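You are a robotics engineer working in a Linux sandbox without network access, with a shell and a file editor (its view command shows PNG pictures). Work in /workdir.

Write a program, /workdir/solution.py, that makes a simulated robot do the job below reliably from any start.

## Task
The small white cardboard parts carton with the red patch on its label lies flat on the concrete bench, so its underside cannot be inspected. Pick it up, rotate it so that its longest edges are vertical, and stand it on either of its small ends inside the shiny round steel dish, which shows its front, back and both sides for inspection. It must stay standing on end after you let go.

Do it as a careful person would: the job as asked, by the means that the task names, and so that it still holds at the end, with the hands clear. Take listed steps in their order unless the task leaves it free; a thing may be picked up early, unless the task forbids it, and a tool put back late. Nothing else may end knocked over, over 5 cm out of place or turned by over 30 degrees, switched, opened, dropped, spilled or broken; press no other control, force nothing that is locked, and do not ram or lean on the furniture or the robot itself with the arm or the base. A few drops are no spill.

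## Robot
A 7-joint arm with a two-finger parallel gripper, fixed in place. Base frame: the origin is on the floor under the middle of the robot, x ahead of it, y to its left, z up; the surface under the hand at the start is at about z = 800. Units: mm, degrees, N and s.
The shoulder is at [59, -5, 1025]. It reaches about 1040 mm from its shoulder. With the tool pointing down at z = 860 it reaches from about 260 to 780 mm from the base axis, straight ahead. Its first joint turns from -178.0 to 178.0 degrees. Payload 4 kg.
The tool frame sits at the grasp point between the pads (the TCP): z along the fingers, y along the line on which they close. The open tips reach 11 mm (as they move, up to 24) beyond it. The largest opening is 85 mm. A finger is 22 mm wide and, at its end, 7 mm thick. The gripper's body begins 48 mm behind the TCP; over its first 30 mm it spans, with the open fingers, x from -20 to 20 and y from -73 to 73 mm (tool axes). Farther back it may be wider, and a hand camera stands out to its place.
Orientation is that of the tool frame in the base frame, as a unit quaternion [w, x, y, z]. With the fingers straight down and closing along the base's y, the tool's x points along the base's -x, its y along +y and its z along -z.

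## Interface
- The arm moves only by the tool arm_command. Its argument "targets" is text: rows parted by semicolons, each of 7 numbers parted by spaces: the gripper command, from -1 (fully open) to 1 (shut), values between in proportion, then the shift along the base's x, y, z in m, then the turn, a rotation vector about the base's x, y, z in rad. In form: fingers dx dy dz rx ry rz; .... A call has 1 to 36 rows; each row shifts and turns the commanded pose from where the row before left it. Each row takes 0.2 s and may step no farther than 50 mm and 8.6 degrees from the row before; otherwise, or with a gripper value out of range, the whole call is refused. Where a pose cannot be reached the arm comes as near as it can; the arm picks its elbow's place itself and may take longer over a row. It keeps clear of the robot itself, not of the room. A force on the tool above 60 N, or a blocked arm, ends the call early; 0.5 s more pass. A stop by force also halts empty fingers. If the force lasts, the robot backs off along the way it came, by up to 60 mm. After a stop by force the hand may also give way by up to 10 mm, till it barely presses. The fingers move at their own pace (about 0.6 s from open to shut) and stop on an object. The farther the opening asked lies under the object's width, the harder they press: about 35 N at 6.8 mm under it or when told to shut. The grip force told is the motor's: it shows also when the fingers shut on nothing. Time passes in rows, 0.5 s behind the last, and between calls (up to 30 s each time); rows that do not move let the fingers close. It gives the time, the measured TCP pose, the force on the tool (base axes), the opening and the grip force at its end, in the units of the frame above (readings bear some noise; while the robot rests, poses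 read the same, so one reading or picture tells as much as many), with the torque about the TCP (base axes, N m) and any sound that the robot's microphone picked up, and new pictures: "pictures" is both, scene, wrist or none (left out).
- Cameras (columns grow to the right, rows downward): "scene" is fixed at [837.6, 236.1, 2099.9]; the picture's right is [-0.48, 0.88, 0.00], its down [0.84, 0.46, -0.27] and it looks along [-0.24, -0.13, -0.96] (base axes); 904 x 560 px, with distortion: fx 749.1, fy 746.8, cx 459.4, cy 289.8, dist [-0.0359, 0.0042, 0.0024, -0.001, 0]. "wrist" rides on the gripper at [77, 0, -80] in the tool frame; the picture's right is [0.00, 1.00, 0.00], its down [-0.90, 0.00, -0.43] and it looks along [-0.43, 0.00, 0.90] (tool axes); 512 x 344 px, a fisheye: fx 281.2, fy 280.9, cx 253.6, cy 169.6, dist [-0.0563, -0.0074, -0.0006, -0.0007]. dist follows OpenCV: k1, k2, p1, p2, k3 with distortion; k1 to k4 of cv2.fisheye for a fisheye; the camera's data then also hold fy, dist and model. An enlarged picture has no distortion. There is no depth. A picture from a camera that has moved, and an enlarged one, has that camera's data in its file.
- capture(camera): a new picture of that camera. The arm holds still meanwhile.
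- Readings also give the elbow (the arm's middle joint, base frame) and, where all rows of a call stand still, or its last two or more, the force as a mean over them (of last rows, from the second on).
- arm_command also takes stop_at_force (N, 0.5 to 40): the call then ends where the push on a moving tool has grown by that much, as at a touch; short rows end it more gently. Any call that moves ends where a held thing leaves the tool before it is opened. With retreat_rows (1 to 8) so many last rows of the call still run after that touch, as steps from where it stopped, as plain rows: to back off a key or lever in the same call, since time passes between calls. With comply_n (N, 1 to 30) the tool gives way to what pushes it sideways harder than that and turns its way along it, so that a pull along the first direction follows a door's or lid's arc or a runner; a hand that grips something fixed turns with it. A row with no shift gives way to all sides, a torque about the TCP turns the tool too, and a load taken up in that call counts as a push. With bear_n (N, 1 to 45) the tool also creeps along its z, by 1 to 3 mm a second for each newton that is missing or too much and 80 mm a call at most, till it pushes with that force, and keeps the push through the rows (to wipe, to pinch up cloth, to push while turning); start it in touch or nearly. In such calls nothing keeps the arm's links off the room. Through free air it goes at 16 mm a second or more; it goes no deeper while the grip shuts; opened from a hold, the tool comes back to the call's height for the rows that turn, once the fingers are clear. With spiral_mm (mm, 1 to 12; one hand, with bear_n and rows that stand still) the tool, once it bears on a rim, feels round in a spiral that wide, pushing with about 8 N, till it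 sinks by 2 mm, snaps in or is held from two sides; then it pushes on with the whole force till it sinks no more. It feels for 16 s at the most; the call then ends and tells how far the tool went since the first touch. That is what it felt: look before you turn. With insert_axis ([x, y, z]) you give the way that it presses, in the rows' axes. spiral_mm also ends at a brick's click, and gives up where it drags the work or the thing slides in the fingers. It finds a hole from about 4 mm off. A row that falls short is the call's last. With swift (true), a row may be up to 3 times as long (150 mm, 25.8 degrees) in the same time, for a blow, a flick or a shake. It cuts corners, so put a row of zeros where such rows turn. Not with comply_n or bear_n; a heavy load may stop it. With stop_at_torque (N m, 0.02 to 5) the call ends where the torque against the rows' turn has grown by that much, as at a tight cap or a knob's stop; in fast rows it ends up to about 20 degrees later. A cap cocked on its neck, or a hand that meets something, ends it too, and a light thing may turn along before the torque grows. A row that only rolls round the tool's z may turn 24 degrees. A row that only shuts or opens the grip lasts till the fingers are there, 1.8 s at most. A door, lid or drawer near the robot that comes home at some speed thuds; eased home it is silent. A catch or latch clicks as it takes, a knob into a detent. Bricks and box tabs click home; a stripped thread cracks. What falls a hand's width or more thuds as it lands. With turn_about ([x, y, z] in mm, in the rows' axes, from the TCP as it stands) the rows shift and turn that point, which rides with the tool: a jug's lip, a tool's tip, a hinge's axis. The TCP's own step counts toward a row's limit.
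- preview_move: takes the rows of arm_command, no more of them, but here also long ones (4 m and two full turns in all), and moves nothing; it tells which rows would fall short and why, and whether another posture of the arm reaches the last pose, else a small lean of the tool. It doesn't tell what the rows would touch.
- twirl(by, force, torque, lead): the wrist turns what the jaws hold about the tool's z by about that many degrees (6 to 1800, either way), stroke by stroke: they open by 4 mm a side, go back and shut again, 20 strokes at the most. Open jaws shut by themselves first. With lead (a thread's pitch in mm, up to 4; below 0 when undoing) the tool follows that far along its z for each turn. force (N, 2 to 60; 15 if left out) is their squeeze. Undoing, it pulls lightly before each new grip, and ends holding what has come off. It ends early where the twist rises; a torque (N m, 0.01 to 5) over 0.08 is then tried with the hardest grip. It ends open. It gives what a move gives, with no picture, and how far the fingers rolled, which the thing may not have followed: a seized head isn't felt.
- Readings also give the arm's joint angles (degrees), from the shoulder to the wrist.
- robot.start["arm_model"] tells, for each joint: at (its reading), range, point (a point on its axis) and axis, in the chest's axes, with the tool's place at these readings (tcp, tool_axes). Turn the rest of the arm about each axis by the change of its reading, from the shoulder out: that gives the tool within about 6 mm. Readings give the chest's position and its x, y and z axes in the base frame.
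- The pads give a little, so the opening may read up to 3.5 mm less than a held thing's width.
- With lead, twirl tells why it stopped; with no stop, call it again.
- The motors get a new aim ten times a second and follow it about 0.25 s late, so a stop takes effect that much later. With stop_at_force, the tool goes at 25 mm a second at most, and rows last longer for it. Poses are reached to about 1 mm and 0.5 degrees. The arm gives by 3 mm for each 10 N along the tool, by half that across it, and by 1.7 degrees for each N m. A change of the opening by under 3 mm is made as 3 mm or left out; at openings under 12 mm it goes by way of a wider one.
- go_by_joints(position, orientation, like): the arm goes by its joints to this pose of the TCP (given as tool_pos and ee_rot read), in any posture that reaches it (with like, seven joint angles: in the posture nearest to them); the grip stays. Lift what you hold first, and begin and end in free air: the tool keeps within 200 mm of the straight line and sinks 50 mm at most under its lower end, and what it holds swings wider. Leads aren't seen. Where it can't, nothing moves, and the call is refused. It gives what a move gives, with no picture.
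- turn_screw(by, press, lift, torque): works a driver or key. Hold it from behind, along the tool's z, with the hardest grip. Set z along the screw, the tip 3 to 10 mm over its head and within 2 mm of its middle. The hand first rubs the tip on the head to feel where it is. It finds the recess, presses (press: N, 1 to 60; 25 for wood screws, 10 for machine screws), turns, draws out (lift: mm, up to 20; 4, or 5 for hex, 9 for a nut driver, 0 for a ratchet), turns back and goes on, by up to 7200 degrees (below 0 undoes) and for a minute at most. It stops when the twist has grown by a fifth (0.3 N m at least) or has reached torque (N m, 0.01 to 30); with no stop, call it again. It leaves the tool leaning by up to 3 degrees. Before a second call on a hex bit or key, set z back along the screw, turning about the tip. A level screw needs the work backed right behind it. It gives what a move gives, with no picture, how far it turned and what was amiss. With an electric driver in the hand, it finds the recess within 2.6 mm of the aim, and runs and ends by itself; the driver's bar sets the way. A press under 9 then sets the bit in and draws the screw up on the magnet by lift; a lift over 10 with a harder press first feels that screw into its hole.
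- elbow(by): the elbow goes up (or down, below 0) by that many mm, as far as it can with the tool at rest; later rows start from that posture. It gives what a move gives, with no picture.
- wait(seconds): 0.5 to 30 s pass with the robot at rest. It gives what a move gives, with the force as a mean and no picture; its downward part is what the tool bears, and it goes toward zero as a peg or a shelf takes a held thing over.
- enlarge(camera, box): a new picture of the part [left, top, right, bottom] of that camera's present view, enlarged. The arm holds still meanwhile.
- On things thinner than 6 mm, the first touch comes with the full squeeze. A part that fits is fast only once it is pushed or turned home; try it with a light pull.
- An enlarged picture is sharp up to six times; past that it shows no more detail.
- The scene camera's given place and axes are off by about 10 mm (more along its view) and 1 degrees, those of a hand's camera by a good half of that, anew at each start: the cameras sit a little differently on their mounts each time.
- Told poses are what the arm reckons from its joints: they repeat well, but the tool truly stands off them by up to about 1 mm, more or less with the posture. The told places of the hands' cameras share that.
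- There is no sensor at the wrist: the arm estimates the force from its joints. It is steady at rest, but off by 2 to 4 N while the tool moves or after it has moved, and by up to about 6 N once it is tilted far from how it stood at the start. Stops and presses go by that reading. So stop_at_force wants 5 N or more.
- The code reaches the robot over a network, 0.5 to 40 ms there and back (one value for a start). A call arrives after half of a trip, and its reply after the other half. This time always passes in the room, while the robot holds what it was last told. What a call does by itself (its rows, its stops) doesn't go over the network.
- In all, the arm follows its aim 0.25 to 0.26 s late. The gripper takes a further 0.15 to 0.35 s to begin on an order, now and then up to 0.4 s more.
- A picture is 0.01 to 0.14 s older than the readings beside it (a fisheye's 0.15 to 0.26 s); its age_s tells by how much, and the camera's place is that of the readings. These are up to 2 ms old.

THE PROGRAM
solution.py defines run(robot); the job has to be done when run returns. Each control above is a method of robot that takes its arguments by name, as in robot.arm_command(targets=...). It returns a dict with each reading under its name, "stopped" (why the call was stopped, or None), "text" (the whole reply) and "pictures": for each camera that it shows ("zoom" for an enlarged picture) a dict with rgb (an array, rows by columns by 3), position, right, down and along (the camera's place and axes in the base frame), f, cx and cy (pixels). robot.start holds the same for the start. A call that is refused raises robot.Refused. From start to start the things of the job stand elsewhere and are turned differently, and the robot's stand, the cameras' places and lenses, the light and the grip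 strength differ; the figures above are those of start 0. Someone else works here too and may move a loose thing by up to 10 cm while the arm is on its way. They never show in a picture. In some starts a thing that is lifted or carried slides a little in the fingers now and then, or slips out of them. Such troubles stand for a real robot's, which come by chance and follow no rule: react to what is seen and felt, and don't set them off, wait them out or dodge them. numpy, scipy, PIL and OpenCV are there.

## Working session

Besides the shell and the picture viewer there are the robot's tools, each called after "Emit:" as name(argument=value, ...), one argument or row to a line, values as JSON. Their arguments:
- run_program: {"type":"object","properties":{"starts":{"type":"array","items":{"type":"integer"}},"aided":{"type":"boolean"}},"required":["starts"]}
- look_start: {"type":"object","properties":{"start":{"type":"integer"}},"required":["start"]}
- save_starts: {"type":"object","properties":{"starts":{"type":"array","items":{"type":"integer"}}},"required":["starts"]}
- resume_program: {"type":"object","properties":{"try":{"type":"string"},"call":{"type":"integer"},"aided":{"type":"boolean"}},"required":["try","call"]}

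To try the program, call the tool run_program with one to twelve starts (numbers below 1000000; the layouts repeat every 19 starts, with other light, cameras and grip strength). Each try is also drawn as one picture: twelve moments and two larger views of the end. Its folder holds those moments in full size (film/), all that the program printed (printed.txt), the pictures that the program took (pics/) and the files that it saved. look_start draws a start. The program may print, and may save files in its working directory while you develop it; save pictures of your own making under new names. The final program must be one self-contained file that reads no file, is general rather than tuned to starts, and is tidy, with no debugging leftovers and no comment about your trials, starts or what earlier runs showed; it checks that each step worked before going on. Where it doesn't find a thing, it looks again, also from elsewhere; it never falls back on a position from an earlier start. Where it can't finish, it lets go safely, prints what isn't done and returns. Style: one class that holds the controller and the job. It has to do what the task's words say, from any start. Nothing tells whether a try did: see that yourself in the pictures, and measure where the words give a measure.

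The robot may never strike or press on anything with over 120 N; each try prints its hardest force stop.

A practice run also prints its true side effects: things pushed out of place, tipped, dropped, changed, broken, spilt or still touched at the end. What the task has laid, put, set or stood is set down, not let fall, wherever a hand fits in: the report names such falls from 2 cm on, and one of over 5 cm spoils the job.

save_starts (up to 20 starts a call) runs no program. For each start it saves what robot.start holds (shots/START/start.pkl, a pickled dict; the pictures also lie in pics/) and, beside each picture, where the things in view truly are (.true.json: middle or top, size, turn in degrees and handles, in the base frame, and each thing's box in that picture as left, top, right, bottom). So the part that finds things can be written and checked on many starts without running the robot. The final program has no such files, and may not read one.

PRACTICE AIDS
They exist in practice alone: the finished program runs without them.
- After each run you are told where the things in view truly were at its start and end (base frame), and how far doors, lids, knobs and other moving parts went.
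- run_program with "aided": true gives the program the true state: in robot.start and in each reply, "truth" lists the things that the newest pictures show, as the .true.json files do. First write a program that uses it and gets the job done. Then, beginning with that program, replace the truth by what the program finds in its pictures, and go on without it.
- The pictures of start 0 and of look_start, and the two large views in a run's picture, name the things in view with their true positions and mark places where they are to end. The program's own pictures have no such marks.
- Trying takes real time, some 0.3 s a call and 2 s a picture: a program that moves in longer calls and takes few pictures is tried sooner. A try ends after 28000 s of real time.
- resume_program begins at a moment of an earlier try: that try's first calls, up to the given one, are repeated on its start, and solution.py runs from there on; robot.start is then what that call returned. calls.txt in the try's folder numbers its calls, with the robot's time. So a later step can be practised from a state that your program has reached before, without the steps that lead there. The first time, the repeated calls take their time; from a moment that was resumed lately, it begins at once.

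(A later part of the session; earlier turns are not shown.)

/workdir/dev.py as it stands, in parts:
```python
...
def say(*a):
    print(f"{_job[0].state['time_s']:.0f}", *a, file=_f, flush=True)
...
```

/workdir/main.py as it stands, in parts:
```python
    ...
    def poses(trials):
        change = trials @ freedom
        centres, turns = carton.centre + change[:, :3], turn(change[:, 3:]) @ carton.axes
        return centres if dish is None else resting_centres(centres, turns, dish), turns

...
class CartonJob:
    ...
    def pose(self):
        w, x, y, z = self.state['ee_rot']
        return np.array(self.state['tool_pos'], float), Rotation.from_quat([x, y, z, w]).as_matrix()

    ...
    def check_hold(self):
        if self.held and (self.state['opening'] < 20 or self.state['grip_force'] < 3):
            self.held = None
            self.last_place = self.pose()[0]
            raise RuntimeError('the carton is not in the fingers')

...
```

```bash
cd /workdir && sed -n 345,612p main.py
```

```text
    match = across.mean(-1) + 0.4 * (1 - clear.mean(-1))
    weight = weight * spacing.mean(-1)
    pixels = project(view, placed(SPOTS))
    area = np.maximum(facing, 0) / np.tile(HALF, 2)
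    red = sample(view.tones, pixels)[..., 1]
    red = np.clip((red - red.mean(-1, keepdims=True) - 0.06) / 0.1, 0, 1)
    red[:, 5, 8:12] = 1 - red[:, 5, 8:12]
    blemish = (np.sum(sample(view_slopes(view, 1), pixels) ** 2, -1) + red) * sample(view.clear, pixels)
    return (np.sum(weight * match, 1) / (weight.sum(1) + 1e-6)
            - 0.6 * np.sum(area * blemish.mean(-1), 1) / (area.sum(1) + 1e-6))


def agreement(views, centres, turns, blur):
    return np.mean([in_batches(lambda c, t: carton_score(view, c, t, blur), centres, turns) for view in views], 0)


def resting_centres(places, turns, dish):
    """Centres of cartons at these places whose lowest corners rest on the bench or in the dish."""
    support = np.where(level_distance(places[:, :2], dish.centre[:2]) < RIM_RADIUS, FLOOR_Z, BENCH)
    return np.column_stack([places[:, :2], support + np.abs(turns[:, 2]) @ HALF])


def fit_carton(views, carton, freedom, dish=None, **effort):
    """Refines a pose. Each row of freedom is a likely shift and turn; given the dish, the carton rests."""
    def poses(trials):
        change = trials @ freedom
        centres, turns = carton.centre + change[:, :3], turn(change[:, 3:]) @ carton.axes
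        return centres if dish is None else resting_centres(centres, turns, dish), turns

    def score(trials, blur):
        return agreement(views, *poses(trials), blur) - 0.002 * np.sum(trials ** 2, 1)

    best, quality = climb(score, np.zeros(len(freedom)), np.ones(len(freedom)), **effort)
    centres, turns = poses(best[None])
    return SimpleNamespace(centre=centres[0], axes=turns[0], quality=quality)


def face_pattern(half, yaw, labelled, step):
    """The gradients that an upturned white face gives when seen from straight above."""
    x, y = np.moveaxis(square_grid(np.zeros(2), 22 * step, step) @ turn(yaw * UP)[:2, :2], -1, 0)

    def inside(x0, x1, y0, y1):
        return np.clip(np.minimum.reduce([x - x0, x1 - x, y - y0, y1 - y]) / step + 0.5, 0, 1)

    patch = inside(*PATCH) * labelled
    face = inside(-half[0], half[0], -half[1], half[1])
    return slopes(np.dstack([face - 0.5 * patch, patch]).astype(np.float32), 1)


def outline_guesses(view, middle, span, step=3):
    """Poses at which the picture shows the outline of a face that the carton may turn upward."""
    grid = square_grid(middle, span, step)
    for rest in (LABEL_UP, LABEL_DOWN, ON_SIDE, ON_END):
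        half, labelled = np.abs(rest) @ HALF, rest is LABEL_UP
        pixels = project(view, np.insert(grid, 2, BENCH + 2 * half[2], axis=2))
        field = slopes(sample(view.tones, pixels), 1) * sample(view.clear, pixels)[..., None]
        field = np.pad(field, ((22, 22), (22, 22), (0, 0)))
        yaws = np.arange(0, 360 if labelled else 180, 7.5)
        match = np.array([cv2.matchTemplate(field, face_pattern(half, yaw, labelled, step), cv2.TM_CCORR)
                          for yaw in yaws])
        best = match.max(0) * in_work_area(grid)
        for _ in range(2):
            row, column = np.unravel_index(best.argmax(), best.shape)
            yaw = yaws[match[:, row, column].argmax()]
            yield SimpleNamespace(centre=np.append(grid[row, column], BENCH), axes=turn(yaw * UP) @ rest)
            best[level_distance(grid, grid[row, column]) < 30] = 0


def dish_guesses(views, dish, rests):
    """For each way of resting, the likeliest pose in the dish, whose bright floor may hide a top face."""
    grid = square_grid(dish.centre, 54, 6)
    places = grid[level_distance(grid, dish.centre[:2]) < 56]
    for rest in rests:
        turns = np.repeat(turn(np.arange(0, 360, 10)[:, None] * UP) @ rest, len(places), 0)
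        centres = resting_centres(np.tile(places, (36, 1)), turns, dish)
        best = agreement(views, centres, turns, 3).argmax()
        yield SimpleNamespace(centre=centres[best], axes=turns[best])


def ranked_fits(views, guesses, freedom, dish, **effort):
    """The guesses refined, each with its label on the side that suits the pictures, best first."""
    fits = [fit_carton(views, guess, freedom, dish, **effort) for guess in guesses]
    for fit in fits:
        scores = agreement(views, np.tile(fit.centre, (4, 1)), fit.axes @ FLIPS, 1)
        fit.axes, fit.quality = fit.axes @ FLIPS[scores.argmax()], scores.max()
    return sorted(fits, key=lambda fit: -fit.quality)


def may_lean(carton, dish):
    """Whether the carton is clearly tilted and may be propped by the dish's rim or by a low thing."""
    points = carton.centre + np.vstack([*EDGES, *SPOTS]) @ carton.axes.T
    gap = np.hypot(level_distance(points, dish.centre) - RIM_RADIUS, points[:, 2] - RIM_Z).min()
    low_on_bench = level_distance(carton.centre, dish.centre) > RIM_RADIUS and abs(carton.axes[2, 2]) > 0.9
    return np.abs(carton.axes[2]).max() < 0.988 and (gap < 10 or low_on_bench)


def find_carton(views, middle, span, dish):
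    """The carton's best pose in this area: square on a face, unless two views show that it leans."""
    guesses = [guess for view in views for guess in outline_guesses(view, middle, span)]
    fits = ranked_fits(views, guesses, SLIDING, dish, blurs=(2, 1), crowd=60)
    near_dish = level_distance(dish.centre, middle) < span + RIM_RADIUS and (
        fits[0].quality < CARTON_SURE or level_distance(fits[0].centre, dish.centre) < RIM_RADIUS)
    guesses = fits[:3] + list(dish_guesses(views, dish, [ON_END, ON_END @ FLIPS[2]] if near_dish else []))
    best = ranked_fits(views, guesses, SLIDING, dish)[0]
    if best.quality > CARTON_SURE or len(views) < 2:
        return best
    propped = [turn(pitch * Y) @ rest for pitch in (12, 28) for rest in (LABEL_UP, LABEL_DOWN, ON_SIDE)]
    guesses = [best] + fits[:3] + list(dish_guesses(views, dish, propped if near_dish else []))
    fits = ranked_fits(views, ranked_fits(views, guesses, LEANING, dish)[:3], LEANING / 2, dish)
    for fit in fits:
        if fit.quality > best.quality + 0.06 and may_lean(fit, dish):
            return fit
        fit.axes = squared(fit.axes)
    return ranked_fits(views, [best] + fits, SLIDING, dish)[0]


class CartonJob:
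    """Holds the robot and does the job. A step that doesn't work raises RuntimeError."""

    def __init__(self, robot):
        self.robot = robot
        self.state = robot.start
        self.setbacks = (RuntimeError, robot.Refused)
        joints = np.array(self.state['arm_model']['point'])
        self.shoulder = self.state['chest position'] + joints[1] @ self.state['chest axes']
        self.grip = OPEN
        self.camera_shifts = []
        self.dish = None
        self.last_place = None      # where the carton was last seen or felt
        self.grasp = None
        self.pick_pose = None       # the tool's pose when it took the carton
        self.held = None            # the held carton, in the tool frame
        self.set_in_dish = False

    # Moving

    def pose(self):
        w, x, y, z = self.state['ee_rot']
        return np.array(self.state['tool_pos'], float), Rotation.from_quat([x, y, z, w]).as_matrix()

    def wrist_offset(self, position, axes):
        return position - WRIST_LENGTH * axes[:, 2] - self.shoulder

    def within_reach(self, position, axes):
        """The pose, shifted level toward or away from the shoulder as far as the arm needs."""
        offset = self.wrist_offset(position, axes)
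        distance = np.clip(np.linalg.norm(offset), REACH[0] + 50, REACH[1] - 20)
        level = offset * [1, 1, 0]
        return position + unit(level) * np.sqrt(max(distance ** 2 - offset[2] ** 2, 0)) - level, axes

    def reach_cost(self, position, axes):
        distance = np.linalg.norm(self.wrist_offset(position, axes))
        if not REACH[0] < distance < REACH[1]:
            return np.inf
        return 0.5 * max(0, REACH[0] + 60 - distance, distance - REACH[1] + 40)

    def can_follow(self, poses):
        stride = len(poses) // 35 + 1
        reply = self.robot.preview_move(targets=rows_of(poses[:-1:stride] + poses[-1:], self.grip))
        return 'every row is in reach' in reply['text']

    def follow(self, poses, **options):
        """Goes through the poses; returns why the arm stopped early, or None."""
        for first in range(0, len(poses) - 1, 36):
            self.state = self.robot.arm_command(targets=rows_of(poses[first:first + 37], self.grip), **options)
            self.check_hold()
            if self.state['stopped']:
                break
        return self.state['stopped']

    def check_arrival(self, goal):
        distance, angle = pose_gap(self.pose(), goal)
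        if distance > 8 or angle > 4:
            raise RuntimeError(f'the arm fell {distance:.0f} mm short ({self.state["stopped"]})')

    def move(self, position, axes, **options):
        self.follow(path(self.pose(), (position, axes)), **options)
        self.check_arrival((position, axes))

    def swing_to(self, position, axes):
        """Goes by the joints, to a posture with the elbow up."""
        x, y, z, w = Rotation.from_matrix(axes).as_quat().tolist()
        like = [-float(azimuth_of(self.wrist_offset(position, axes))), 50, 0, 90, 0, 20, 0]
        self.state = self.robot.go_by_joints(position=position.tolist(), orientation=[w, x, y, z], like=like)
        self.check_hold()
        self.check_arrival((position, axes))

    def travel(self, position, axes):
        """Takes the hand to a pose high in free air."""
        self.rise(min(position[2], BENCH + 185))
        goal = (position, axes)
        if pose_gap(self.pose(), goal)[1] < 30 and self.can_follow(path(self.pose(), goal)):
            self.move(*goal)
        else:
            self.swing_to(*goal)

    def rise(self, height):
        position, axes = self.pose()
        if position[2] < height - 10:
            clear = (position + min(CLOSE_LOOK, height - position[2]) * UP, axes)
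            top = self.within_reach(np.append(position[:2], height), axes)
            self.follow(path(self.pose(), clear) + path(clear, top)[1:])

    def set_grip(self, grip):
        self.grip = grip
        self.state = self.robot.arm_command(targets=f'{grip} 0 0 0 0 0 0')

    def check_hold(self):
        if self.held and (self.state['opening'] < 20 or self.state['grip_force'] < 3):
            self.held = None
            self.last_place = self.pose()[0]
            raise RuntimeError('the carton is not in the fingers')

    # Looking

    def picture(self, camera):
        self.state = self.robot.arm_command(targets=f'{self.grip} 0 0 0 0 0 0', pictures=camera)
        self.check_hold()
        return self.state['pictures'][camera]

    def scene_view(self):
        return make_view(self.picture('scene'))

    def wrist_view(self):
        """A view from the hand camera, whose place is corrected by the pads, with the fingers masked."""
        picture = self.picture('wrist')
        position, axes = self.pose()
        if self.state['opening'] > FULL_OPENING - 2:
            shift, quality = camera_shift(make_view(picture), position, axes)
            if quality > 0.7:
                self.camera_shifts.append(shift)
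        view = make_view(picture, axes @ np.median(self.camera_shifts or [np.zeros(3)], axis=0))
        for low, high in hand_boxes(self.state['opening'])[:9]:
            hide(view, position + (low + high + SIGNS * (high - low)) / 2 @ axes.T)
        return view

    def viewpoint(self, target, axes, height):
        """A pose at this height from which the hand camera looks at the target."""
        along = axes @ CAMERA_AXIS
        camera = target + along * (height + axes[2] @ CAMERA_PLACE - target[2]) / along[2]
        return self.within_reach(camera - axes @ CAMERA_PLACE, axes)

    def lookout(self, spot):
        axes = turn(azimuth_of(spot) * UP) @ turn(145 * Y) @ turn(180 * UP)
        return self.viewpoint(np.append(spot[:2], BENCH), axes, BENCH + 220)

    def views(self, likely_place=None):
        """Yields ever more views, each with the area to search: from here first, then from elsewhere."""
        spots = [distance * heading(azimuth) for distance in (650, 820) for azimuth in (0, 28, -28)]
        if likely_place is not None:
            yield self.wrist_view(), likely_place, 200
            spots = [likely_place, likely_place + 130 * np.cross(UP, heading(azimuth_of(likely_place)))] + spots
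        yield self.scene_view(), WORK_MIDDLE, WORK_SPAN
        for spot in spots:
            try:
                self.travel(*self.lookout(spot))
            except self.robot.Refused:
                continue
            yield self.wrist_view(), spot, 250
            yield self.scene_view(), WORK_MIDDLE, WORK_SPAN

    def locate_dish(self):
        for view, middle, span in self.views():
            dish = find_dish(view, middle, span)
            if dish.quality > DISH_SEEN:
                self.dish = dish
                return
        raise LookupError('the dish was not found')
```

```bash
cd /workdir && for d in runs/010_start{13,15,40,41,43,48}; do echo "== $d"; cut -c1-150 $d/dev.txt; done
```

```text
== runs/010_start13
1 dish S [ 712. -283.] q0.61 [ 8. -7.]
2 find S [800, 319, 818] q0.77 tilt0 up2 err[9, -8, 0]
17 swing [715. 365. 986.] [ 43.  56.  -6.  44.  50.  73. -87.]
18 find W [793, 328, 818] q0.69 tilt0 up2 err[2, 1, 0]
21 confirm [792, 327, 818] q0.78 tilt0 up2 err[1, 0, 0] moved 1.0 0.0
25 confirm [791, 327, 818] q0.68 tilt0 up2 err[0, 0, 0] moved 0.4 0.1
27 grip 60.5 22.3 cost 16 el 45 az -28 skew 10 [ 38.  71.  -4.  42.  53.  60. -92.]
29 see_held [793, 328, 910] q0.60 tilt0 up2 err[0, 0, 0] moved 0.1 0.5
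34 carried az 25 [ -65.   47.  -47.   94.   18.   12. -154.]
35 see_held [680, -285, 920] q0.50 tilt0 up0 err[2, 0, 0] moved 1.0 0.6
35 dish W [ 704. -276.] q0.73 [-0.  0.]
37 see_held [704, -275, 909] q0.50 tilt0 up0 err[3, 0, 1] moved 0.5 0.3
37 dish W [ 703. -277.] q0.73 [-1. -1.]
41 STOP stopped in row 15: the force on the tool changed by as much  [691.4, -277.8, 878.7] [1.7, 0.0, 2.1] 59.8
41 let go; foot z 820.6 [1.7, 0.0, 2.1]
45 left_standing [702, -279, 864] q0.58 tilt0 up0 err[1, -1, 0] moved 6.9 0.2
45 dish W [ 703. -276.] q0.70 [-1.  0.]
48 END
== runs/010_start15
1 dish S [ 734. -226.] q0.77 [-20.   7.]
2 find S [445, 231, 818] q0.72 tilt0 up2 err[-16, 13, 0]
2 REFUSED [446. 262. 986.] it found no way there; nothing moved
15 swing [420. 196. 987.] [-29.   8. -49. 120. -19.  33.  50.]
16 find W [458, 222, 818] q0.66 tilt0 up2 err[-3, 4, 0]
19 find WW [459, 222, 818] q0.57 tilt0 up2 err[-2, 4, 1]
24 confirm [460, 219, 818] q0.67 tilt0 up2 err[-1, 1, 1] moved 3.2 0.3
28 confirm [460, 219, 818] q0.64 tilt0 up2 err[-1, 1, 1] moved 0.3 0.1
30 grip 60.1 41.7 cost 16 el 50 az 56 skew 0 [-26.  48. -51. 135. -14. -19.  66.]
32 see_held [471, 221, 905] q0.51 tilt3 up2 err[0, 1, -2] moved 2.9 3.0
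37 carried az 25 [-64.  49. -48. 101.  80.  -2. 147.]
38 see_held [702, -231, 917] q0.50 tilt1 up0 err[2, 0, -1] moved 1.4 2.0
38 dish W [ 749. -237.] q0.52 [-5. -4.]
40 see_held [750, -236, 911] q0.49 tilt1 up0 err[3, 0, -1] moved 0.6 1.3
40 dish W [ 752. -236.] q0.66 [-2. -3.]
45 STOP stopped in row 20: the force on the tool changed by as much  [735.3, -236.2, 871.2] [-0.2, 2.7, -0.9] 60.1
45 let go; foot z 813.3 [-0.2, 2.7, -0.9]
49 left_standing [747, -237, 864] q0.42 tilt0 up0 err[-1, -2, 0] moved 5.1 2.8
49 dish W [ 751. -236.] q0.55 [-3. -3.]
52 END
== runs/010_start40
1 dish S [ 717. -113.] q0.72 [15. 14.]
2 find S [703, 88, 818] q0.67 tilt0 up2 err[15, 14, 0]
10 swing [654.   5. 986.] [-53.  52. -64.  84.   6.  47.  66.]
11 dish W [701. -82.] q0.34 [-1. 45.]
11 find W [687, 74, 818] q0.71 tilt0 up2 err[-1, 0, 0]
14 confirm [683, 69, 818] q-0.06 tilt0 up2 err[66, -63, 0] moved 6.8 0.2
18 dish W [699. -84.] q0.41 [-3. 43.]
18 find W [616, 133, 818] q0.69 tilt0 up2 err[-1, 1, 0]
20 dish W [ 793. -116.] q0.35 [91. 11.]
20 find W [616, 133, 818] q0.70 tilt0 up2 err[-1, 1, 0]
23 confirm [617, 132, 818] q0.75 tilt0 up2 err[0, 0, 0] moved 1.0 0.0
28 confirm [617, 133, 818] q0.73 tilt0 up2 err[0, 1, 0] moved 0.2 0.1
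30 grip 60.1 41.8 cost -10 el 45 az 60 skew 0 [-41.  61. -54. 106.   9.  12.  65.]
31 see_held [617, 132, 912] q0.62 tilt0 up2 err[0, 0, 0] moved 0.2 0.2
33 STOP stopped in row 4: the held thing left the tool; the commande [624.9, 79.6, 921.2] [-0.7, 0.0, 0.4] 0.0
33 SETBACK the carton is not in the fingers
36 find W [635, 102, 818] q0.67 tilt0 up2 err[-1, 1, 0]
40 dish W [696. -91.] q0.32 [-6. 36.]
40 find W [636, 102, 818] q0.68 tilt0 up2 err[0, 1, 0]
43 confirm [636, 102, 818] q0.70 tilt0 up2 err[0, 1, 0] moved 0.8 0.2
47 confirm [637, 102, 818] q0.71 tilt0 up2 err[1, 1, 0] moved 0.5 0.1
50 grip 60.1 41.4 cost -7 el 45 az 70 skew 0 [-44.  67. -58.  92.  13.  32.  74.]
51 see_held [636, 102, 912] q0.60 tilt0 up2 err[0, 1, 0] moved 0.8 0.1
56 carried az 25 [-64.  56. -70. 102.  75.  23. 156.]
57 see_held [685, -121, 919] q0.54 tilt0 up0 err[-1, 0, 1] moved 0.7 0.7
57 dish W [ 700. -128.] q0.72 [-2. -1.]
59 see_held [700, -128, 910] q0.54 tilt1 up0 err[-1, 0, 1] moved 0.4 0.2
59 dish W [ 700. -126.] q0.70 [-2.  1.]
64 STOP stopped in row 19: the force on the tool changed by as much  [689.8, -128.6, 872.9] [1.1, 0.8, 1.9] 60.1
64 let go; foot z 814.7 [1.1, 0.8, 1.9]
68 left_standing [703, -124, 864] q0.50 tilt0 up0 err[3, 2, 0] moved 3.1 1.3
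68 dish W [ 701. -125.] q0.57 [-1.  2.]
71 END
== runs/010_start41
1 dish S [ 555. -322.] q0.91 [ 7. 13.]
2 find S [662, 7, 818] q0.67 tilt0 up2 err[2, 5, 0]
17 swing [611. -75. 986.] [-60.  45. -52.  86. -12.  52.  86.]
18 find W [660, 5, 818] q0.76 tilt0 up2 err[0, 3, 0]
21 confirm [659, 5, 818] q0.02 tilt0 up2 err[-29, -46, 0] moved 0.8 1.6
24 find W [688, 55, 818] q0.71 tilt0 up2 err[0, 4, 0]
29 confirm [688, 53, 818] q0.75 tilt0 up2 err[0, 2, 0] moved 2.5 0.1
33 confirm [689, 51, 818] q0.69 tilt0 up2 err[1, 0, 0] moved 1.2 0.3
35 grip 59.9 29.3 cost -8 el 45 az 59 skew 0 [-40.  62. -46.  88.  -9.  28.  85.]
36 see_held [688, 52, 911] q0.56 tilt1 up2 err[0, 1, 0] moved 0.5 0.6
41 carried az 25 [-90.  41. -59. 116.  68.   7. 157.]
42 see_held [520, -316, 919] q0.52 tilt1 up0 err[0, 1, 0] moved 2.8 0.0
42 dish W [ 545. -335.] q0.75 [-3.  0.]
44 see_held [545, -335, 908] q0.52 tilt0 up0 err[1, 1, 0] moved 0.4 0.3
44 dish W [ 547. -336.] q0.69 [-1. -1.]
49 STOP stopped in row 18: the force on the tool changed by as much  [537.7, -336.1, 870.8] [1.4, -3.8, 1.4] 59.9
49 let go; foot z 814.2 [1.4, -3.8, 1.4]
52 left_standing [545, -337, 864] q0.61 tilt0 up0 err[-1, 0, 0] moved 2.2 0.7
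52 dish W [ 545. -336.] q0.78 [-3. -1.]
55 END
== runs/010_start43
1 dish S [ 697. -310.] q0.74 [ 2. 15.]
2 find S [680, 59, 818] q0.77 tilt0 up2 err[0, 11, 0]
17 swing [586.  77. 986.] [ 60.  20.  51. 121.  36.   6. -62.]
18 find W [680, 47, 818] q0.75 tilt0 up2 err[0, -1, 0]
21 confirm [680, 48, 818] q0.74 tilt0 up2 err[0, 0, 0] moved 0.6 0.1
25 confirm [680, 48, 818] q0.70 tilt0 up2 err[0, 0, 0] moved 0.2 0.1
27 grip 60.0 38.3 cost -15 el 45 az -12 skew 0 [ 43.  51.  45. 115.  29. -19. -66.]
28 STOP stopped in row 3: the held thing left the tool; the commande [672.3, 49.6, 920.4] [1.0, -0.8, -2.0] 24.0
28 SETBACK the carton is not in the fingers
32 find W [682, 46, 818] q0.78 tilt0 up2 err[0, 0, 0]
35 find W [682, 46, 818] q0.74 tilt0 up2 err[0, 0, 0]
38 confirm [682, 46, 818] q0.74 tilt0 up2 err[0, 0, 0] moved 0.3 0.0
43 confirm [683, 46, 818] q0.70 tilt0 up2 err[1, 0, 0] moved 0.4 0.0
44 grip 60.0 38.1 cost -15 el 45 az -13 skew 0 [ 46.  53.  50. 115.  35. -21. -75.]
46 see_held [683, 46, 911] q0.61 tilt0 up2 err[0, -1, 0] moved 1.0 0.4
52 carried az 25 [ -66.   46.  -44.   94.    8.   13. -145.]
52 see_held [668, -310, 916] q0.53 tilt1 up0 err[0, -2, 2] moved 4.8 1.2
52 dish W [ 694. -328.] q0.71 [-1. -3.]
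54 see_held [694, -327, 908] q0.56 tilt1 up0 err[0, -1, 1] moved 0.9 0.2
54 dish W [ 694. -325.] q0.66 [-1. -0.]
59 STOP stopped in row 18: the force on the tool changed by as much  [680.0, -325.0, 877.5] [0.1, -0.9, -1.3] 60.0
59 let go; foot z 816.1 [0.1, -0.9, -1.3]
63 left_standing [692, -324, 864] q0.54 tilt0 up0 err[0, 1, 0] moved 3.9 3.3
63 dish W [ 695. -327.] q0.65 [-0. -2.]
66 END
== runs/010_start48
1 dish S [ 658. -314.] q0.71 [-4. -1.]
2 find S [662, 50, 818] q0.72 tilt0 up2 err[0, -1, 0]
18 swing [578.  98. 986.] [ 63.  25.  43. 112.  43.  30. -92.]
18 find W [662, 52, 818] q0.72 tilt0 up2 err[0, 1, 0]
22 confirm [662, 50, 818] q0.79 tilt0 up2 err[0, -1, 0] moved 2.1 0.2
26 confirm [662, 49, 818] q0.69 tilt0 up2 err[0, -2, 0] moved 0.8 0.0
28 grip 59.9 28.4 cost -13 el 45 az -29 skew 0 [ 52.  53.  48. 110.  40.   0. -97.]
29 STOP stopped in row 3: the held thing left the tool; the commande [655.5, 53.9, 920.2] [3.6, -1.9, 0.0] 49.1
29 SETBACK the carton is not in the fingers
33 find W [663, 53, 818] q0.74 tilt0 up2 err[0, 1, 0]
36 find W [663, 53, 818] q0.72 tilt0 up2 err[0, 1, 0]
41 confirm [659, 53, 818] q-0.06 tilt0 up2 err[6, 100, 0] moved 4.4 0.7
44 find W [653, -45, 818] q0.65 tilt0 up2 err[0, 2, 0]
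48 find WW [653, -45, 818] q0.68 tilt0 up2 err[0, 2, 0]
53 dish W [ 661. -306.] q0.82 [-1.  7.]
53 find W [653, -46, 818] q0.71 tilt0 up2 err[0, 1, 0]
56 confirm [653, -48, 818] q0.79 tilt0 up2 err[0, -1, 0] moved 2.1 0.0
60 confirm [653, -49, 818] q0.69 tilt0 up2 err[0, -2, 0] moved 0.7 0.0
62 grip 59.9 29.0 cost -14 el 45 az -29 skew 0 [  48.   58.   61.  117.   51.  -20. -104.]
64 see_held [653, -48, 911] q0.59 tilt0 up2 err[0, -1, 0] moved 0.4 0.2
69 carried az 25 [ -70.   43.  -45.  101.   13.    9. -152.]
70 see_held [629, -305, 921] q0.52 tilt1 up0 err[1, -2, 1] moved 0.7 1.9
70 dish W [ 661. -313.] q0.66 [-1. -0.]
72 see_held [661, -313, 909] q0.55 tilt1 up0 err[1, -1, 1] moved 0.5 2.2
72 dish W [ 663. -312.] q0.70 [1. 1.]
77 STOP stopped in row 17: the force on the tool changed by as much  [652.7, -312.1, 871.8] [0.1, -2.7, 2.0] 59.9
77 let go; foot z 815.5 [0.1, -2.7, 2.0]
81 left_standing [662, -314, 864] q0.64 tilt0 up0 err[2, -3, 0] moved 2.1 0.2
81 dish W [ 661. -314.] q0.69 [-1. -1.]
84 END
```

```bash
cd /workdir && cat main.py dev.py > solution.py
```

```text
(no output)
```

Emit:
run_program(
  starts=[50,51,52,54,55,56,57,58,69,70,71,73],
  aided=true,
)

```text
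start 50: the program ran to its end; ended at 41 s after 26 calls; force stops 0; side effects: none; picture: runs/011_start50/film.png
truly, at the start (base frame, mm): white parts carton middle [724.0, 136.0, 817.0], turned -57.0 degrees; parts dish top [819.0, -65.0, 814.0], turned -91.0 degrees
truly, at the end (base frame, mm): white parts carton middle [817.0, -67.0, 864.0], turned -43.0 degrees; parts dish top [819.0, -65.0, 814.0], turned -91.0 degrees; steel parts dish middle [819.0, -65.0, 821.0], turned -91.0 degrees; petrol bottle middle [932.0, 179.0, 843.0], turned 149.0 degrees; scouring pad middle [1120.0, -170.0, 805.0]; paint brush middle [1080.0, -310.0, 808.0], turned 5.0 degrees
Done: the carton stands on end in the dish.

start 51: the program ran to its end; ended at 49 s after 26 calls; force stops 0; side effects: none; picture: runs/011_start51/film.png
truly, at the start (base frame, mm): white parts carton middle [791.0, 327.0, 817.0], turned -39.0 degrees; parts dish top [704.0, -276.0, 814.0], turned 93.0 degrees
truly, at the end (base frame, mm): white parts carton middle [699.0, -276.0, 864.0], turned 79.0 degrees; parts dish top [704.0, -276.0, 814.0], turned 93.0 degrees; steel parts dish middle [704.0, -276.0, 821.0], turned 93.0 degrees
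Done: the carton stands on end in the dish.

start 52: the program ran to its end; ended at 56 s after 36 calls; force stops 0; side effects: none; picture: runs/011_start52/film.png
truly, at the start (base frame, mm): white parts carton middle [580.0, 154.0, 817.0], turned 75.0 degrees; parts dish top [768.0, -181.0, 814.0], turned 170.0 degrees; steel parts dish middle [768.0, -181.0, 821.0], turned 170.0 degrees
truly, at the end (base frame, mm): white parts carton middle [765.0, -181.0, 864.0], turned -168.0 degrees; parts dish top [768.0, -181.0, 814.0], turned 170.0 degrees; steel parts dish middle [768.0, -181.0, 821.0], turned 170.0 degrees; paint brush middle [1030.0, -260.0, 808.0], turned 5.0 degrees; scouring pad middle [1070.0, -120.0, 805.0]
Done: the carton stands on end in the dish.

start 54: the program ran to its end; ended at 67 s after 39 calls; force stops 0; side effects: none; picture: runs/011_start54/film.png
truly, at the start (base frame, mm): white parts carton middle [504.0, 266.0, 817.0], turned 163.0 degrees; parts dish top [694.0, 73.0, 814.0], turned 126.0 degrees
truly, at the end (base frame, mm): white parts carton middle [692.0, 76.0, 864.0], turned -31.0 degrees; parts dish top [694.0, 73.0, 814.0], turned 126.0 degrees; steel parts dish middle [694.0, 73.0, 821.0], turned 126.0 degrees; petrol bottle middle [932.0, 229.0, 843.0], turned 149.0 degrees
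Done: the carton stands on end in the dish.

start 55: the program ran to its end; ended at 44 s after 29 calls; force stops 0; side effects: none; picture: runs/011_start55/film.png
truly, at the start (base frame, mm): white parts carton middle [665.0, 100.0, 817.0], turned -136.0 degrees; parts dish top [677.0, -68.0, 814.0], turned 154.0 degrees; steel parts dish middle [677.0, -68.0, 821.0], turned 154.0 degrees
truly, at the end (base frame, mm): white parts carton middle [674.0, -68.0, 864.0], turned -9.0 degrees; parts dish top [677.0, -68.0, 814.0], turned 154.0 degrees; steel parts dish middle [677.0, -68.0, 821.0], turned 154.0 degrees
Done: the carton stands on end in the dish.

start 56: the program ran to its end; ended at 48 s after 36 calls; force stops 0; side effects: none; picture: runs/011_start56/film.png
truly, at the start (base frame, mm): white parts carton middle [623.0, 139.0, 817.0], turned -52.0 degrees; parts dish top [859.0, -33.0, 814.0], turned 102.0 degrees
truly, at the end (base frame, mm): white parts carton middle [859.0, -35.0, 864.0], turned 114.0 degrees; parts dish top [859.0, -33.0, 814.0], turned 102.0 degrees; steel parts dish middle [859.0, -33.0, 821.0], turned 102.0 degrees; petrol bottle middle [932.0, 229.0, 843.0], turned 149.0 degrees; scouring pad middle [1120.0, -120.0, 805.0]; paint brush middle [1080.0, -260.0, 808.0], turned 5.0 degrees
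Done: the carton stands on end in the dish.

start 57: the program ran to its end; ended at 40 s after 26 calls; force stops 0; side effects: none; picture: runs/011_start57/film.png
truly, at the start (base frame, mm): white parts carton middle [751.0, 336.0, 817.0], turned 81.0 degrees; parts dish top [601.0, -84.0, 814.0], turned 51.0 degrees
truly, at the end (base frame, mm): white parts carton middle [599.0, -85.0, 864.0], turned 63.0 degrees; parts dish top [601.0, -84.0, 814.0], turned 51.0 degrees; steel parts dish middle [601.0, -84.0, 821.0], turned 51.0 degrees
Done: the carton stands on end in the dish.

start 58: the program ran to its end; ended at 80 s after 42 calls; force stops 0; side effects: none; picture: runs/011_start58/film.png
truly, at the start (base frame, mm): white parts carton middle [670.0, 196.0, 817.0], turned -179.0 degrees; parts dish top [740.0, -39.0, 814.0], turned 116.0 degrees; steel parts dish middle [740.0, -39.0, 821.0], turned 116.0 degrees
truly, at the end (base frame, mm): white parts carton middle [736.0, -40.0, 864.0], turned -69.0 degrees; parts dish top [740.0, -39.0, 814.0], turned 116.0 degrees; steel parts dish middle [740.0, -39.0, 821.0], turned 116.0 degrees; petrol bottle middle [882.0, 279.0, 843.0], turned 149.0 degrees; paint brush middle [1030.0, -210.0, 808.0], turned 5.0 degrees; scouring pad middle [1070.0, -70.0, 805.0]
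Done: the carton stands on end in the dish.

start 69: the program ran to its end; ended at 42 s after 26 calls; force stops 0; side effects: none; picture: runs/011_start69/film.png
truly, at the start (base frame, mm): white parts carton middle [724.0, 136.0, 817.0], turned -57.0 degrees; parts dish top [819.0, -65.0, 814.0], turned -91.0 degrees
truly, at the end (base frame, mm): white parts carton middle [817.0, -66.0, 864.0], turned -60.0 degrees; parts dish top [819.0, -65.0, 814.0], turned -91.0 degrees; steel parts dish middle [819.0, -65.0, 821.0], turned -91.0 degrees; petrol bottle middle [932.0, 179.0, 843.0], turned 149.0 degrees; scouring pad middle [1120.0, -170.0, 805.0]; paint brush middle [1080.0, -310.0, 808.0], turned 5.0 degrees
Done: the carton stands on end in the dish.

start 70: the program ran to its end; ended at 45 s after 29 calls; force stops 0; side effects: none; picture: runs/011_start70/film.png
truly, at the start (base frame, mm): white parts carton middle [791.0, 327.0, 817.0], turned -39.0 degrees; parts dish top [704.0, -276.0, 814.0], turned 93.0 degrees; steel parts dish middle [704.0, -276.0, 821.0], turned 93.0 degrees
truly, at the end (base frame, mm): white parts carton middle [700.0, -276.0, 864.0], turned 84.0 degrees; parts dish top [704.0, -276.0, 814.0], turned 93.0 degrees; steel parts dish middle [704.0, -276.0, 821.0], turned 93.0 degrees
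Done: the carton stands on end in the dish.

start 71: the program ran to its end; ended at 57 s after 33 calls; force stops 0; side effects: none; picture: runs/011_start71/film.png
truly, at the start (base frame, mm): white parts carton middle [580.0, 154.0, 817.0], turned 75.0 degrees; parts dish top [768.0, -181.0, 814.0], turned 170.0 degrees
truly, at the end (base frame, mm): white parts carton middle [767.0, -181.0, 864.0], turned -169.0 degrees; parts dish top [768.0, -181.0, 814.0], turned 170.0 degrees; steel parts dish middle [768.0, -181.0, 821.0], turned 170.0 degrees; paint brush middle [1030.0, -260.0, 808.0], turned 5.0 degrees; scouring pad middle [1070.0, -120.0, 805.0]
Done: the carton stands on end in the dish.

start 73: the program ran to its end; ended at 79 s after 46 calls; force stops 0; side effects: none; picture: runs/011_start73/film.png
truly, at the start (base frame, mm): white parts carton middle [504.0, 266.0, 817.0], turned 163.0 degrees; parts dish top [694.0, 73.0, 814.0], turned 126.0 degrees; steel parts dish middle [694.0, 73.0, 821.0], turned 126.0 degrees
truly, at the end (base frame, mm): white parts carton middle [691.0, 71.0, 864.0], turned -58.0 degrees; parts dish top [694.0, 73.0, 814.0], turned 126.0 degrees; steel parts dish middle [694.0, 73.0, 821.0], turned 126.0 degrees; petrol bottle middle [932.0, 229.0, 843.0], turned 149.0 degrees
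Setback: the carton is not in the fingers.
Done: the carton stands on end in the dish.
```

```bash
cd /workdir && cat > h_drop.py <<'EOF'
import os, re, sys
_Dev = Dev
class Dev(_Dev):
    dropped = False
    def follow(self, poses, **o):
        who = sys._getframe(1).f_code.co_name
        if who == 'carry_to_dish' and not self.dropped:
            self.dropped = True
            rng = np.random.default_rng(int(abs(self.robot.start['pictures']['scene']['position'][0]) * 1000))
            frac = rng.uniform(*FRACS)
            n = max(1, int(len(poses) * frac))
            super().follow(poses[:n + 1])
            self.state = self.robot.arm_command(targets='0 0 0 0 0 0 0'.replace('0', '-0.7', 1))
            say('HARNESS DROP', round(frac, 2), self.pose()[0].round(), 'dish', self.dish.centre.round(), os.getcwd()[-20:])
            self.state = dict(self.state, grip_force=0.0)
            self.check_hold()
        return super().follow(poses, **o)
EOF
cat > mk.py <<'EOF'
import sys
extra = '\n'.join(open(a).read() if a.endswith('.py') else a for a in sys.argv[1:])
open('solution.py', 'w').write(open('main.py').read() + open('dev.py').read().replace('#EXTRA', extra))
EOF
python mk.py 'FRACS = (0.35, 1.0)' h_drop.py && python -c "import solution" && rm -f dev.txt
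```

```text
(no output)
```

Emit:
run_program(
  starts=[300,301,302,303,304,305,306,307,308,309,310,311],
  aided=true,
)

```text
start 300: the program ran to its end; ended at 77 s after 44 calls; force stops 0; side effects: none; picture: runs/012_start300/film.png
truly, at the start (base frame, mm): white parts carton middle [461.0, 218.0, 817.0], turned 55.0 degrees; parts dish top [754.0, -233.0, 814.0], turned 31.0 degrees; steel parts dish middle [754.0, -233.0, 821.0], turned 31.0 degrees
truly, at the end (base frame, mm): white parts carton middle [752.0, -231.0, 864.0], turned -145.0 degrees; parts dish top [754.0, -233.0, 814.0], turned 31.0 degrees; steel parts dish middle [754.0, -233.0, 821.0], turned 31.0 degrees; paint brush middle [1030.0, -260.0, 808.0], turned 5.0 degrees
Setback: the carton is not in the fingers.
Done: the carton stands on end in the dish.

start 301: the program ran to its end; ended at 150 s after 79 calls; force stops 0; side effects: none; picture: runs/012_start301/film.png
truly, at the start (base frame, mm): white parts carton middle [504.0, 266.0, 817.0], turned 163.0 degrees; parts dish top [694.0, 73.0, 814.0], turned 126.0 degrees
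truly, at the end (base frame, mm): white parts carton middle [692.0, 76.0, 864.0], turned 149.0 degrees; parts dish top [694.0, 73.0, 814.0], turned 126.0 degrees; steel parts dish middle [694.0, 73.0, 821.0], turned 126.0 degrees; petrol bottle middle [932.0, 229.0, 843.0], turned 149.0 degrees
Setback: the carton does not sit well in the fingers.
Setback: the carton is not in the fingers.
Done: the carton stands on end in the dish.

start 302: the program ran to its end; ended at 113 s after 68 calls; force stops 0; side effects: none; picture: runs/012_start302/film.png
truly, at the start (base frame, mm): white parts carton middle [665.0, 100.0, 817.0], turned -136.0 degrees; parts dish top [677.0, -68.0, 814.0], turned 154.0 degrees
truly, at the end (base frame, mm): white parts carton middle [674.0, -71.0, 864.0], turned 148.0 degrees; parts dish top [677.0, -69.0, 814.0], turned 153.0 degrees; steel parts dish middle [677.0, -69.0, 821.0], turned 153.0 degrees
Setback: the carton is not in the fingers.
Setback: the carton is not in the fingers.
Done: the carton stands on end in the dish.

start 303: the program ran to its end; ended at 144 s after 89 calls; force stops 0; side effects: none; picture: runs/012_start303/film.png
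truly, at the start (base frame, mm): white parts carton middle [623.0, 139.0, 817.0], turned -52.0 degrees; parts dish top [859.0, -33.0, 814.0], turned 102.0 degrees
truly, at the end (base frame, mm): white parts carton middle [857.0, -35.0, 864.0], turned 153.0 degrees; parts dish top [859.0, -33.0, 814.0], turned 102.0 degrees; steel parts dish middle [859.0, -33.0, 821.0], turned 102.0 degrees; petrol bottle middle [932.0, 229.0, 843.0], turned 149.0 degrees; scouring pad middle [1120.0, -120.0, 805.0]; paint brush middle [1080.0, -260.0, 808.0], turned 5.0 degrees
Setback: the carton is not in the fingers.
Setback: the carton is not in the fingers.
Setback: the carton is not in the fingers.
Setback: the carton is not in the fingers.
Done: the carton stands on end in the dish.

start 304: the program ran to its end; ended at 94 s after 56 calls; force stops 0; side effects: none; picture: runs/012_start304/film.png
truly, at the start (base frame, mm): white parts carton middle [751.0, 336.0, 817.0], turned 81.0 degrees; parts dish top [601.0, -84.0, 814.0], turned 51.0 degrees; steel parts dish middle [601.0, -84.0, 821.0], turned 51.0 degrees
truly, at the end (base frame, mm): white parts carton middle [603.0, -87.0, 864.0], turned -100.0 degrees; parts dish top [601.0, -84.0, 814.0], turned 51.0 degrees; steel parts dish middle [601.0, -84.0, 821.0], turned 51.0 degrees
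Setback: the carton is not in the fingers.
Setback: the carton is not in the fingers.
Done: the carton stands on end in the dish.

start 305: the program ran to its end; ended at 90 s after 49 calls; force stops 0; side effects: none; picture: runs/012_start305/film.png
truly, at the start (base frame, mm): white parts carton middle [670.0, 196.0, 817.0], turned -179.0 degrees; parts dish top [740.0, -39.0, 814.0], turned 116.0 degrees
truly, at the end (base frame, mm): white parts carton middle [741.0, -38.0, 864.0], turned -36.0 degrees; steel parts dish middle [740.0, -39.0, 821.0], turned 116.0 degrees; petrol bottle middle [882.0, 279.0, 843.0], turned 149.0 degrees; paint brush middle [1030.0, -210.0, 808.0], turned 5.0 degrees; scouring pad middle [1070.0, -70.0, 805.0]
Setback: the carton is not in the fingers.
Done: the carton stands on end in the dish.

start 306: the program ran to its end; ended at 84 s after 47 calls; force stops 0; side effects: none; picture: runs/012_start306/film.png
truly, at the start (base frame, mm): white parts carton middle [688.0, 74.0, 817.0], turned -121.0 degrees; parts dish top [702.0, -127.0, 814.0], turned -128.0 degrees
truly, at the end (base frame, mm): white parts carton middle [698.0, -129.0, 864.0], turned -120.0 degrees; parts dish top [698.0, -129.0, 814.0], turned -135.0 degrees; steel parts dish middle [698.0, -129.0, 821.0], turned -135.0 degrees
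Setback: the carton is not in the fingers.
Done: the carton stands on end in the dish.

start 307: the program ran to its end; ended at 84 s after 45 calls; force stops 0; side effects: none; picture: runs/012_start307/film.png
truly, at the start (base frame, mm): white parts carton middle [660.0, 2.0, 817.0], turned 58.0 degrees; parts dish top [548.0, -335.0, 814.0], turned 8.0 degrees; steel parts dish middle [548.0, -335.0, 821.0], turned 8.0 degrees; paint brush middle [390.0, -530.0, 808.0], turned -85.0 degrees
truly, at the end (base frame, mm): white parts carton middle [543.0, -336.0, 864.0], turned -152.0 degrees; parts dish top [548.0, -335.0, 814.0], turned 8.0 degrees; steel parts dish middle [548.0, -335.0, 821.0], turned 8.0 degrees; paint brush middle [390.0, -530.0, 808.0], turned -85.0 degrees; scouring pad middle [530.0, -570.0, 805.0]; petrol bottle middle [879.0, -382.0, 843.0], turned 59.0 degrees; wire brush middle [650.0, -650.0, 820.0], turned -98.0 degrees
Setback: the carton is not in the fingers.
Done: the carton stands on end in the dish.

start 308: the program ran to its end; ended at 85 s after 51 calls; force stops 0; side effects: none; picture: runs/012_start308/film.png
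truly, at the start (base frame, mm): white parts carton middle [759.0, 219.0, 817.0], turned 60.0 degrees; parts dish top [893.0, -50.0, 814.0], turned -90.0 degrees
truly, at the end (base frame, mm): white parts carton middle [894.0, -53.0, 864.0], turned -75.0 degrees; parts dish top [893.0, -50.0, 814.0], turned -90.0 degrees; steel parts dish middle [893.0, -50.0, 821.0], turned -90.0 degrees; petrol bottle middle [982.0, 229.0, 843.0], turned 149.0 degrees; scouring pad middle [1170.0, -120.0, 805.0]; paint brush middle [1130.0, -260.0, 808.0], turned 5.0 degrees
Setback: the carton is not in the fingers.
Done: the carton stands on end in the dish.

start 309: the program ran to its end; ended at 82 s after 51 calls; force stops 0; side effects: none; picture: runs/012_start309/film.png
truly, at the start (base frame, mm): white parts carton middle [680.0, 48.0, 817.0], turned 169.0 degrees; parts dish top [695.0, -325.0, 814.0], turned 125.0 degrees
truly, at the end (base frame, mm): white parts carton middle [700.0, -326.0, 864.0], turned -29.0 degrees; steel parts dish middle [695.0, -325.0, 821.0], turned 125.0 degrees
Setback: the carton is not in the fingers.
Done: the carton stands on end in the dish.

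start 310: the program ran to its end; ended at 384 s after 126 calls; force stops 0; side effects: none; picture: runs/012_start310/film.png
truly, at the start (base frame, mm): white parts carton middle [545.0, 170.0, 817.0], turned -42.0 degrees; parts dish top [702.0, -170.0, 814.0], turned 85.0 degrees
truly, at the end (base frame, mm): white parts carton middle [676.0, -180.0, 864.0], turned 33.0 degrees; petrol bottle middle [932.0, 229.0, 843.0], turned 149.0 degrees; steel parts dish middle [702.0, -170.0, 821.0], turned 85.0 degrees; bottle cap middle [997.0, 338.0, 843.0], turned 149.0 degrees; scouring pad middle [1120.0, -120.0, 805.0]; wire brush middle [1200.0, 0.0, 820.0], turned -8.0 degrees; paint brush middle [1080.0, -260.0, 808.0], turned 5.0 degrees
Setback: the carton is not in the fingers.
Giving up: the carton was not found.
Not done: the carton was not seen standing on end in the dish.

start 311: the program ran to its end; ended at 187 s after 124 calls; force stops 0; side effects: none; picture: runs/012_start311/film.png
truly, at the start (base frame, mm): white parts carton middle [573.0, 312.0, 817.0], turned 26.0 degrees; parts dish top [626.0, -32.0, 814.0], turned -78.0 degrees; steel parts dish middle [626.0, -32.0, 821.0], turned -78.0 degrees
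truly, at the end (base frame, mm): white parts carton middle [626.0, -34.0, 864.0], turned 124.0 degrees; parts dish top [626.0, -32.0, 814.0], turned -77.0 degrees; steel parts dish middle [626.0, -32.0, 821.0], turned -77.0 degrees
Setback: the carton is not in the fingers.
Setback: the carton is not in the fingers.
Setback: the carton is not in the fingers.
Setback: the carton is not in the fingers.
Setback: the carton is not in the fingers.
Setback: the carton is not in the fingers.
Done: the carton stands on end in the dish.
```

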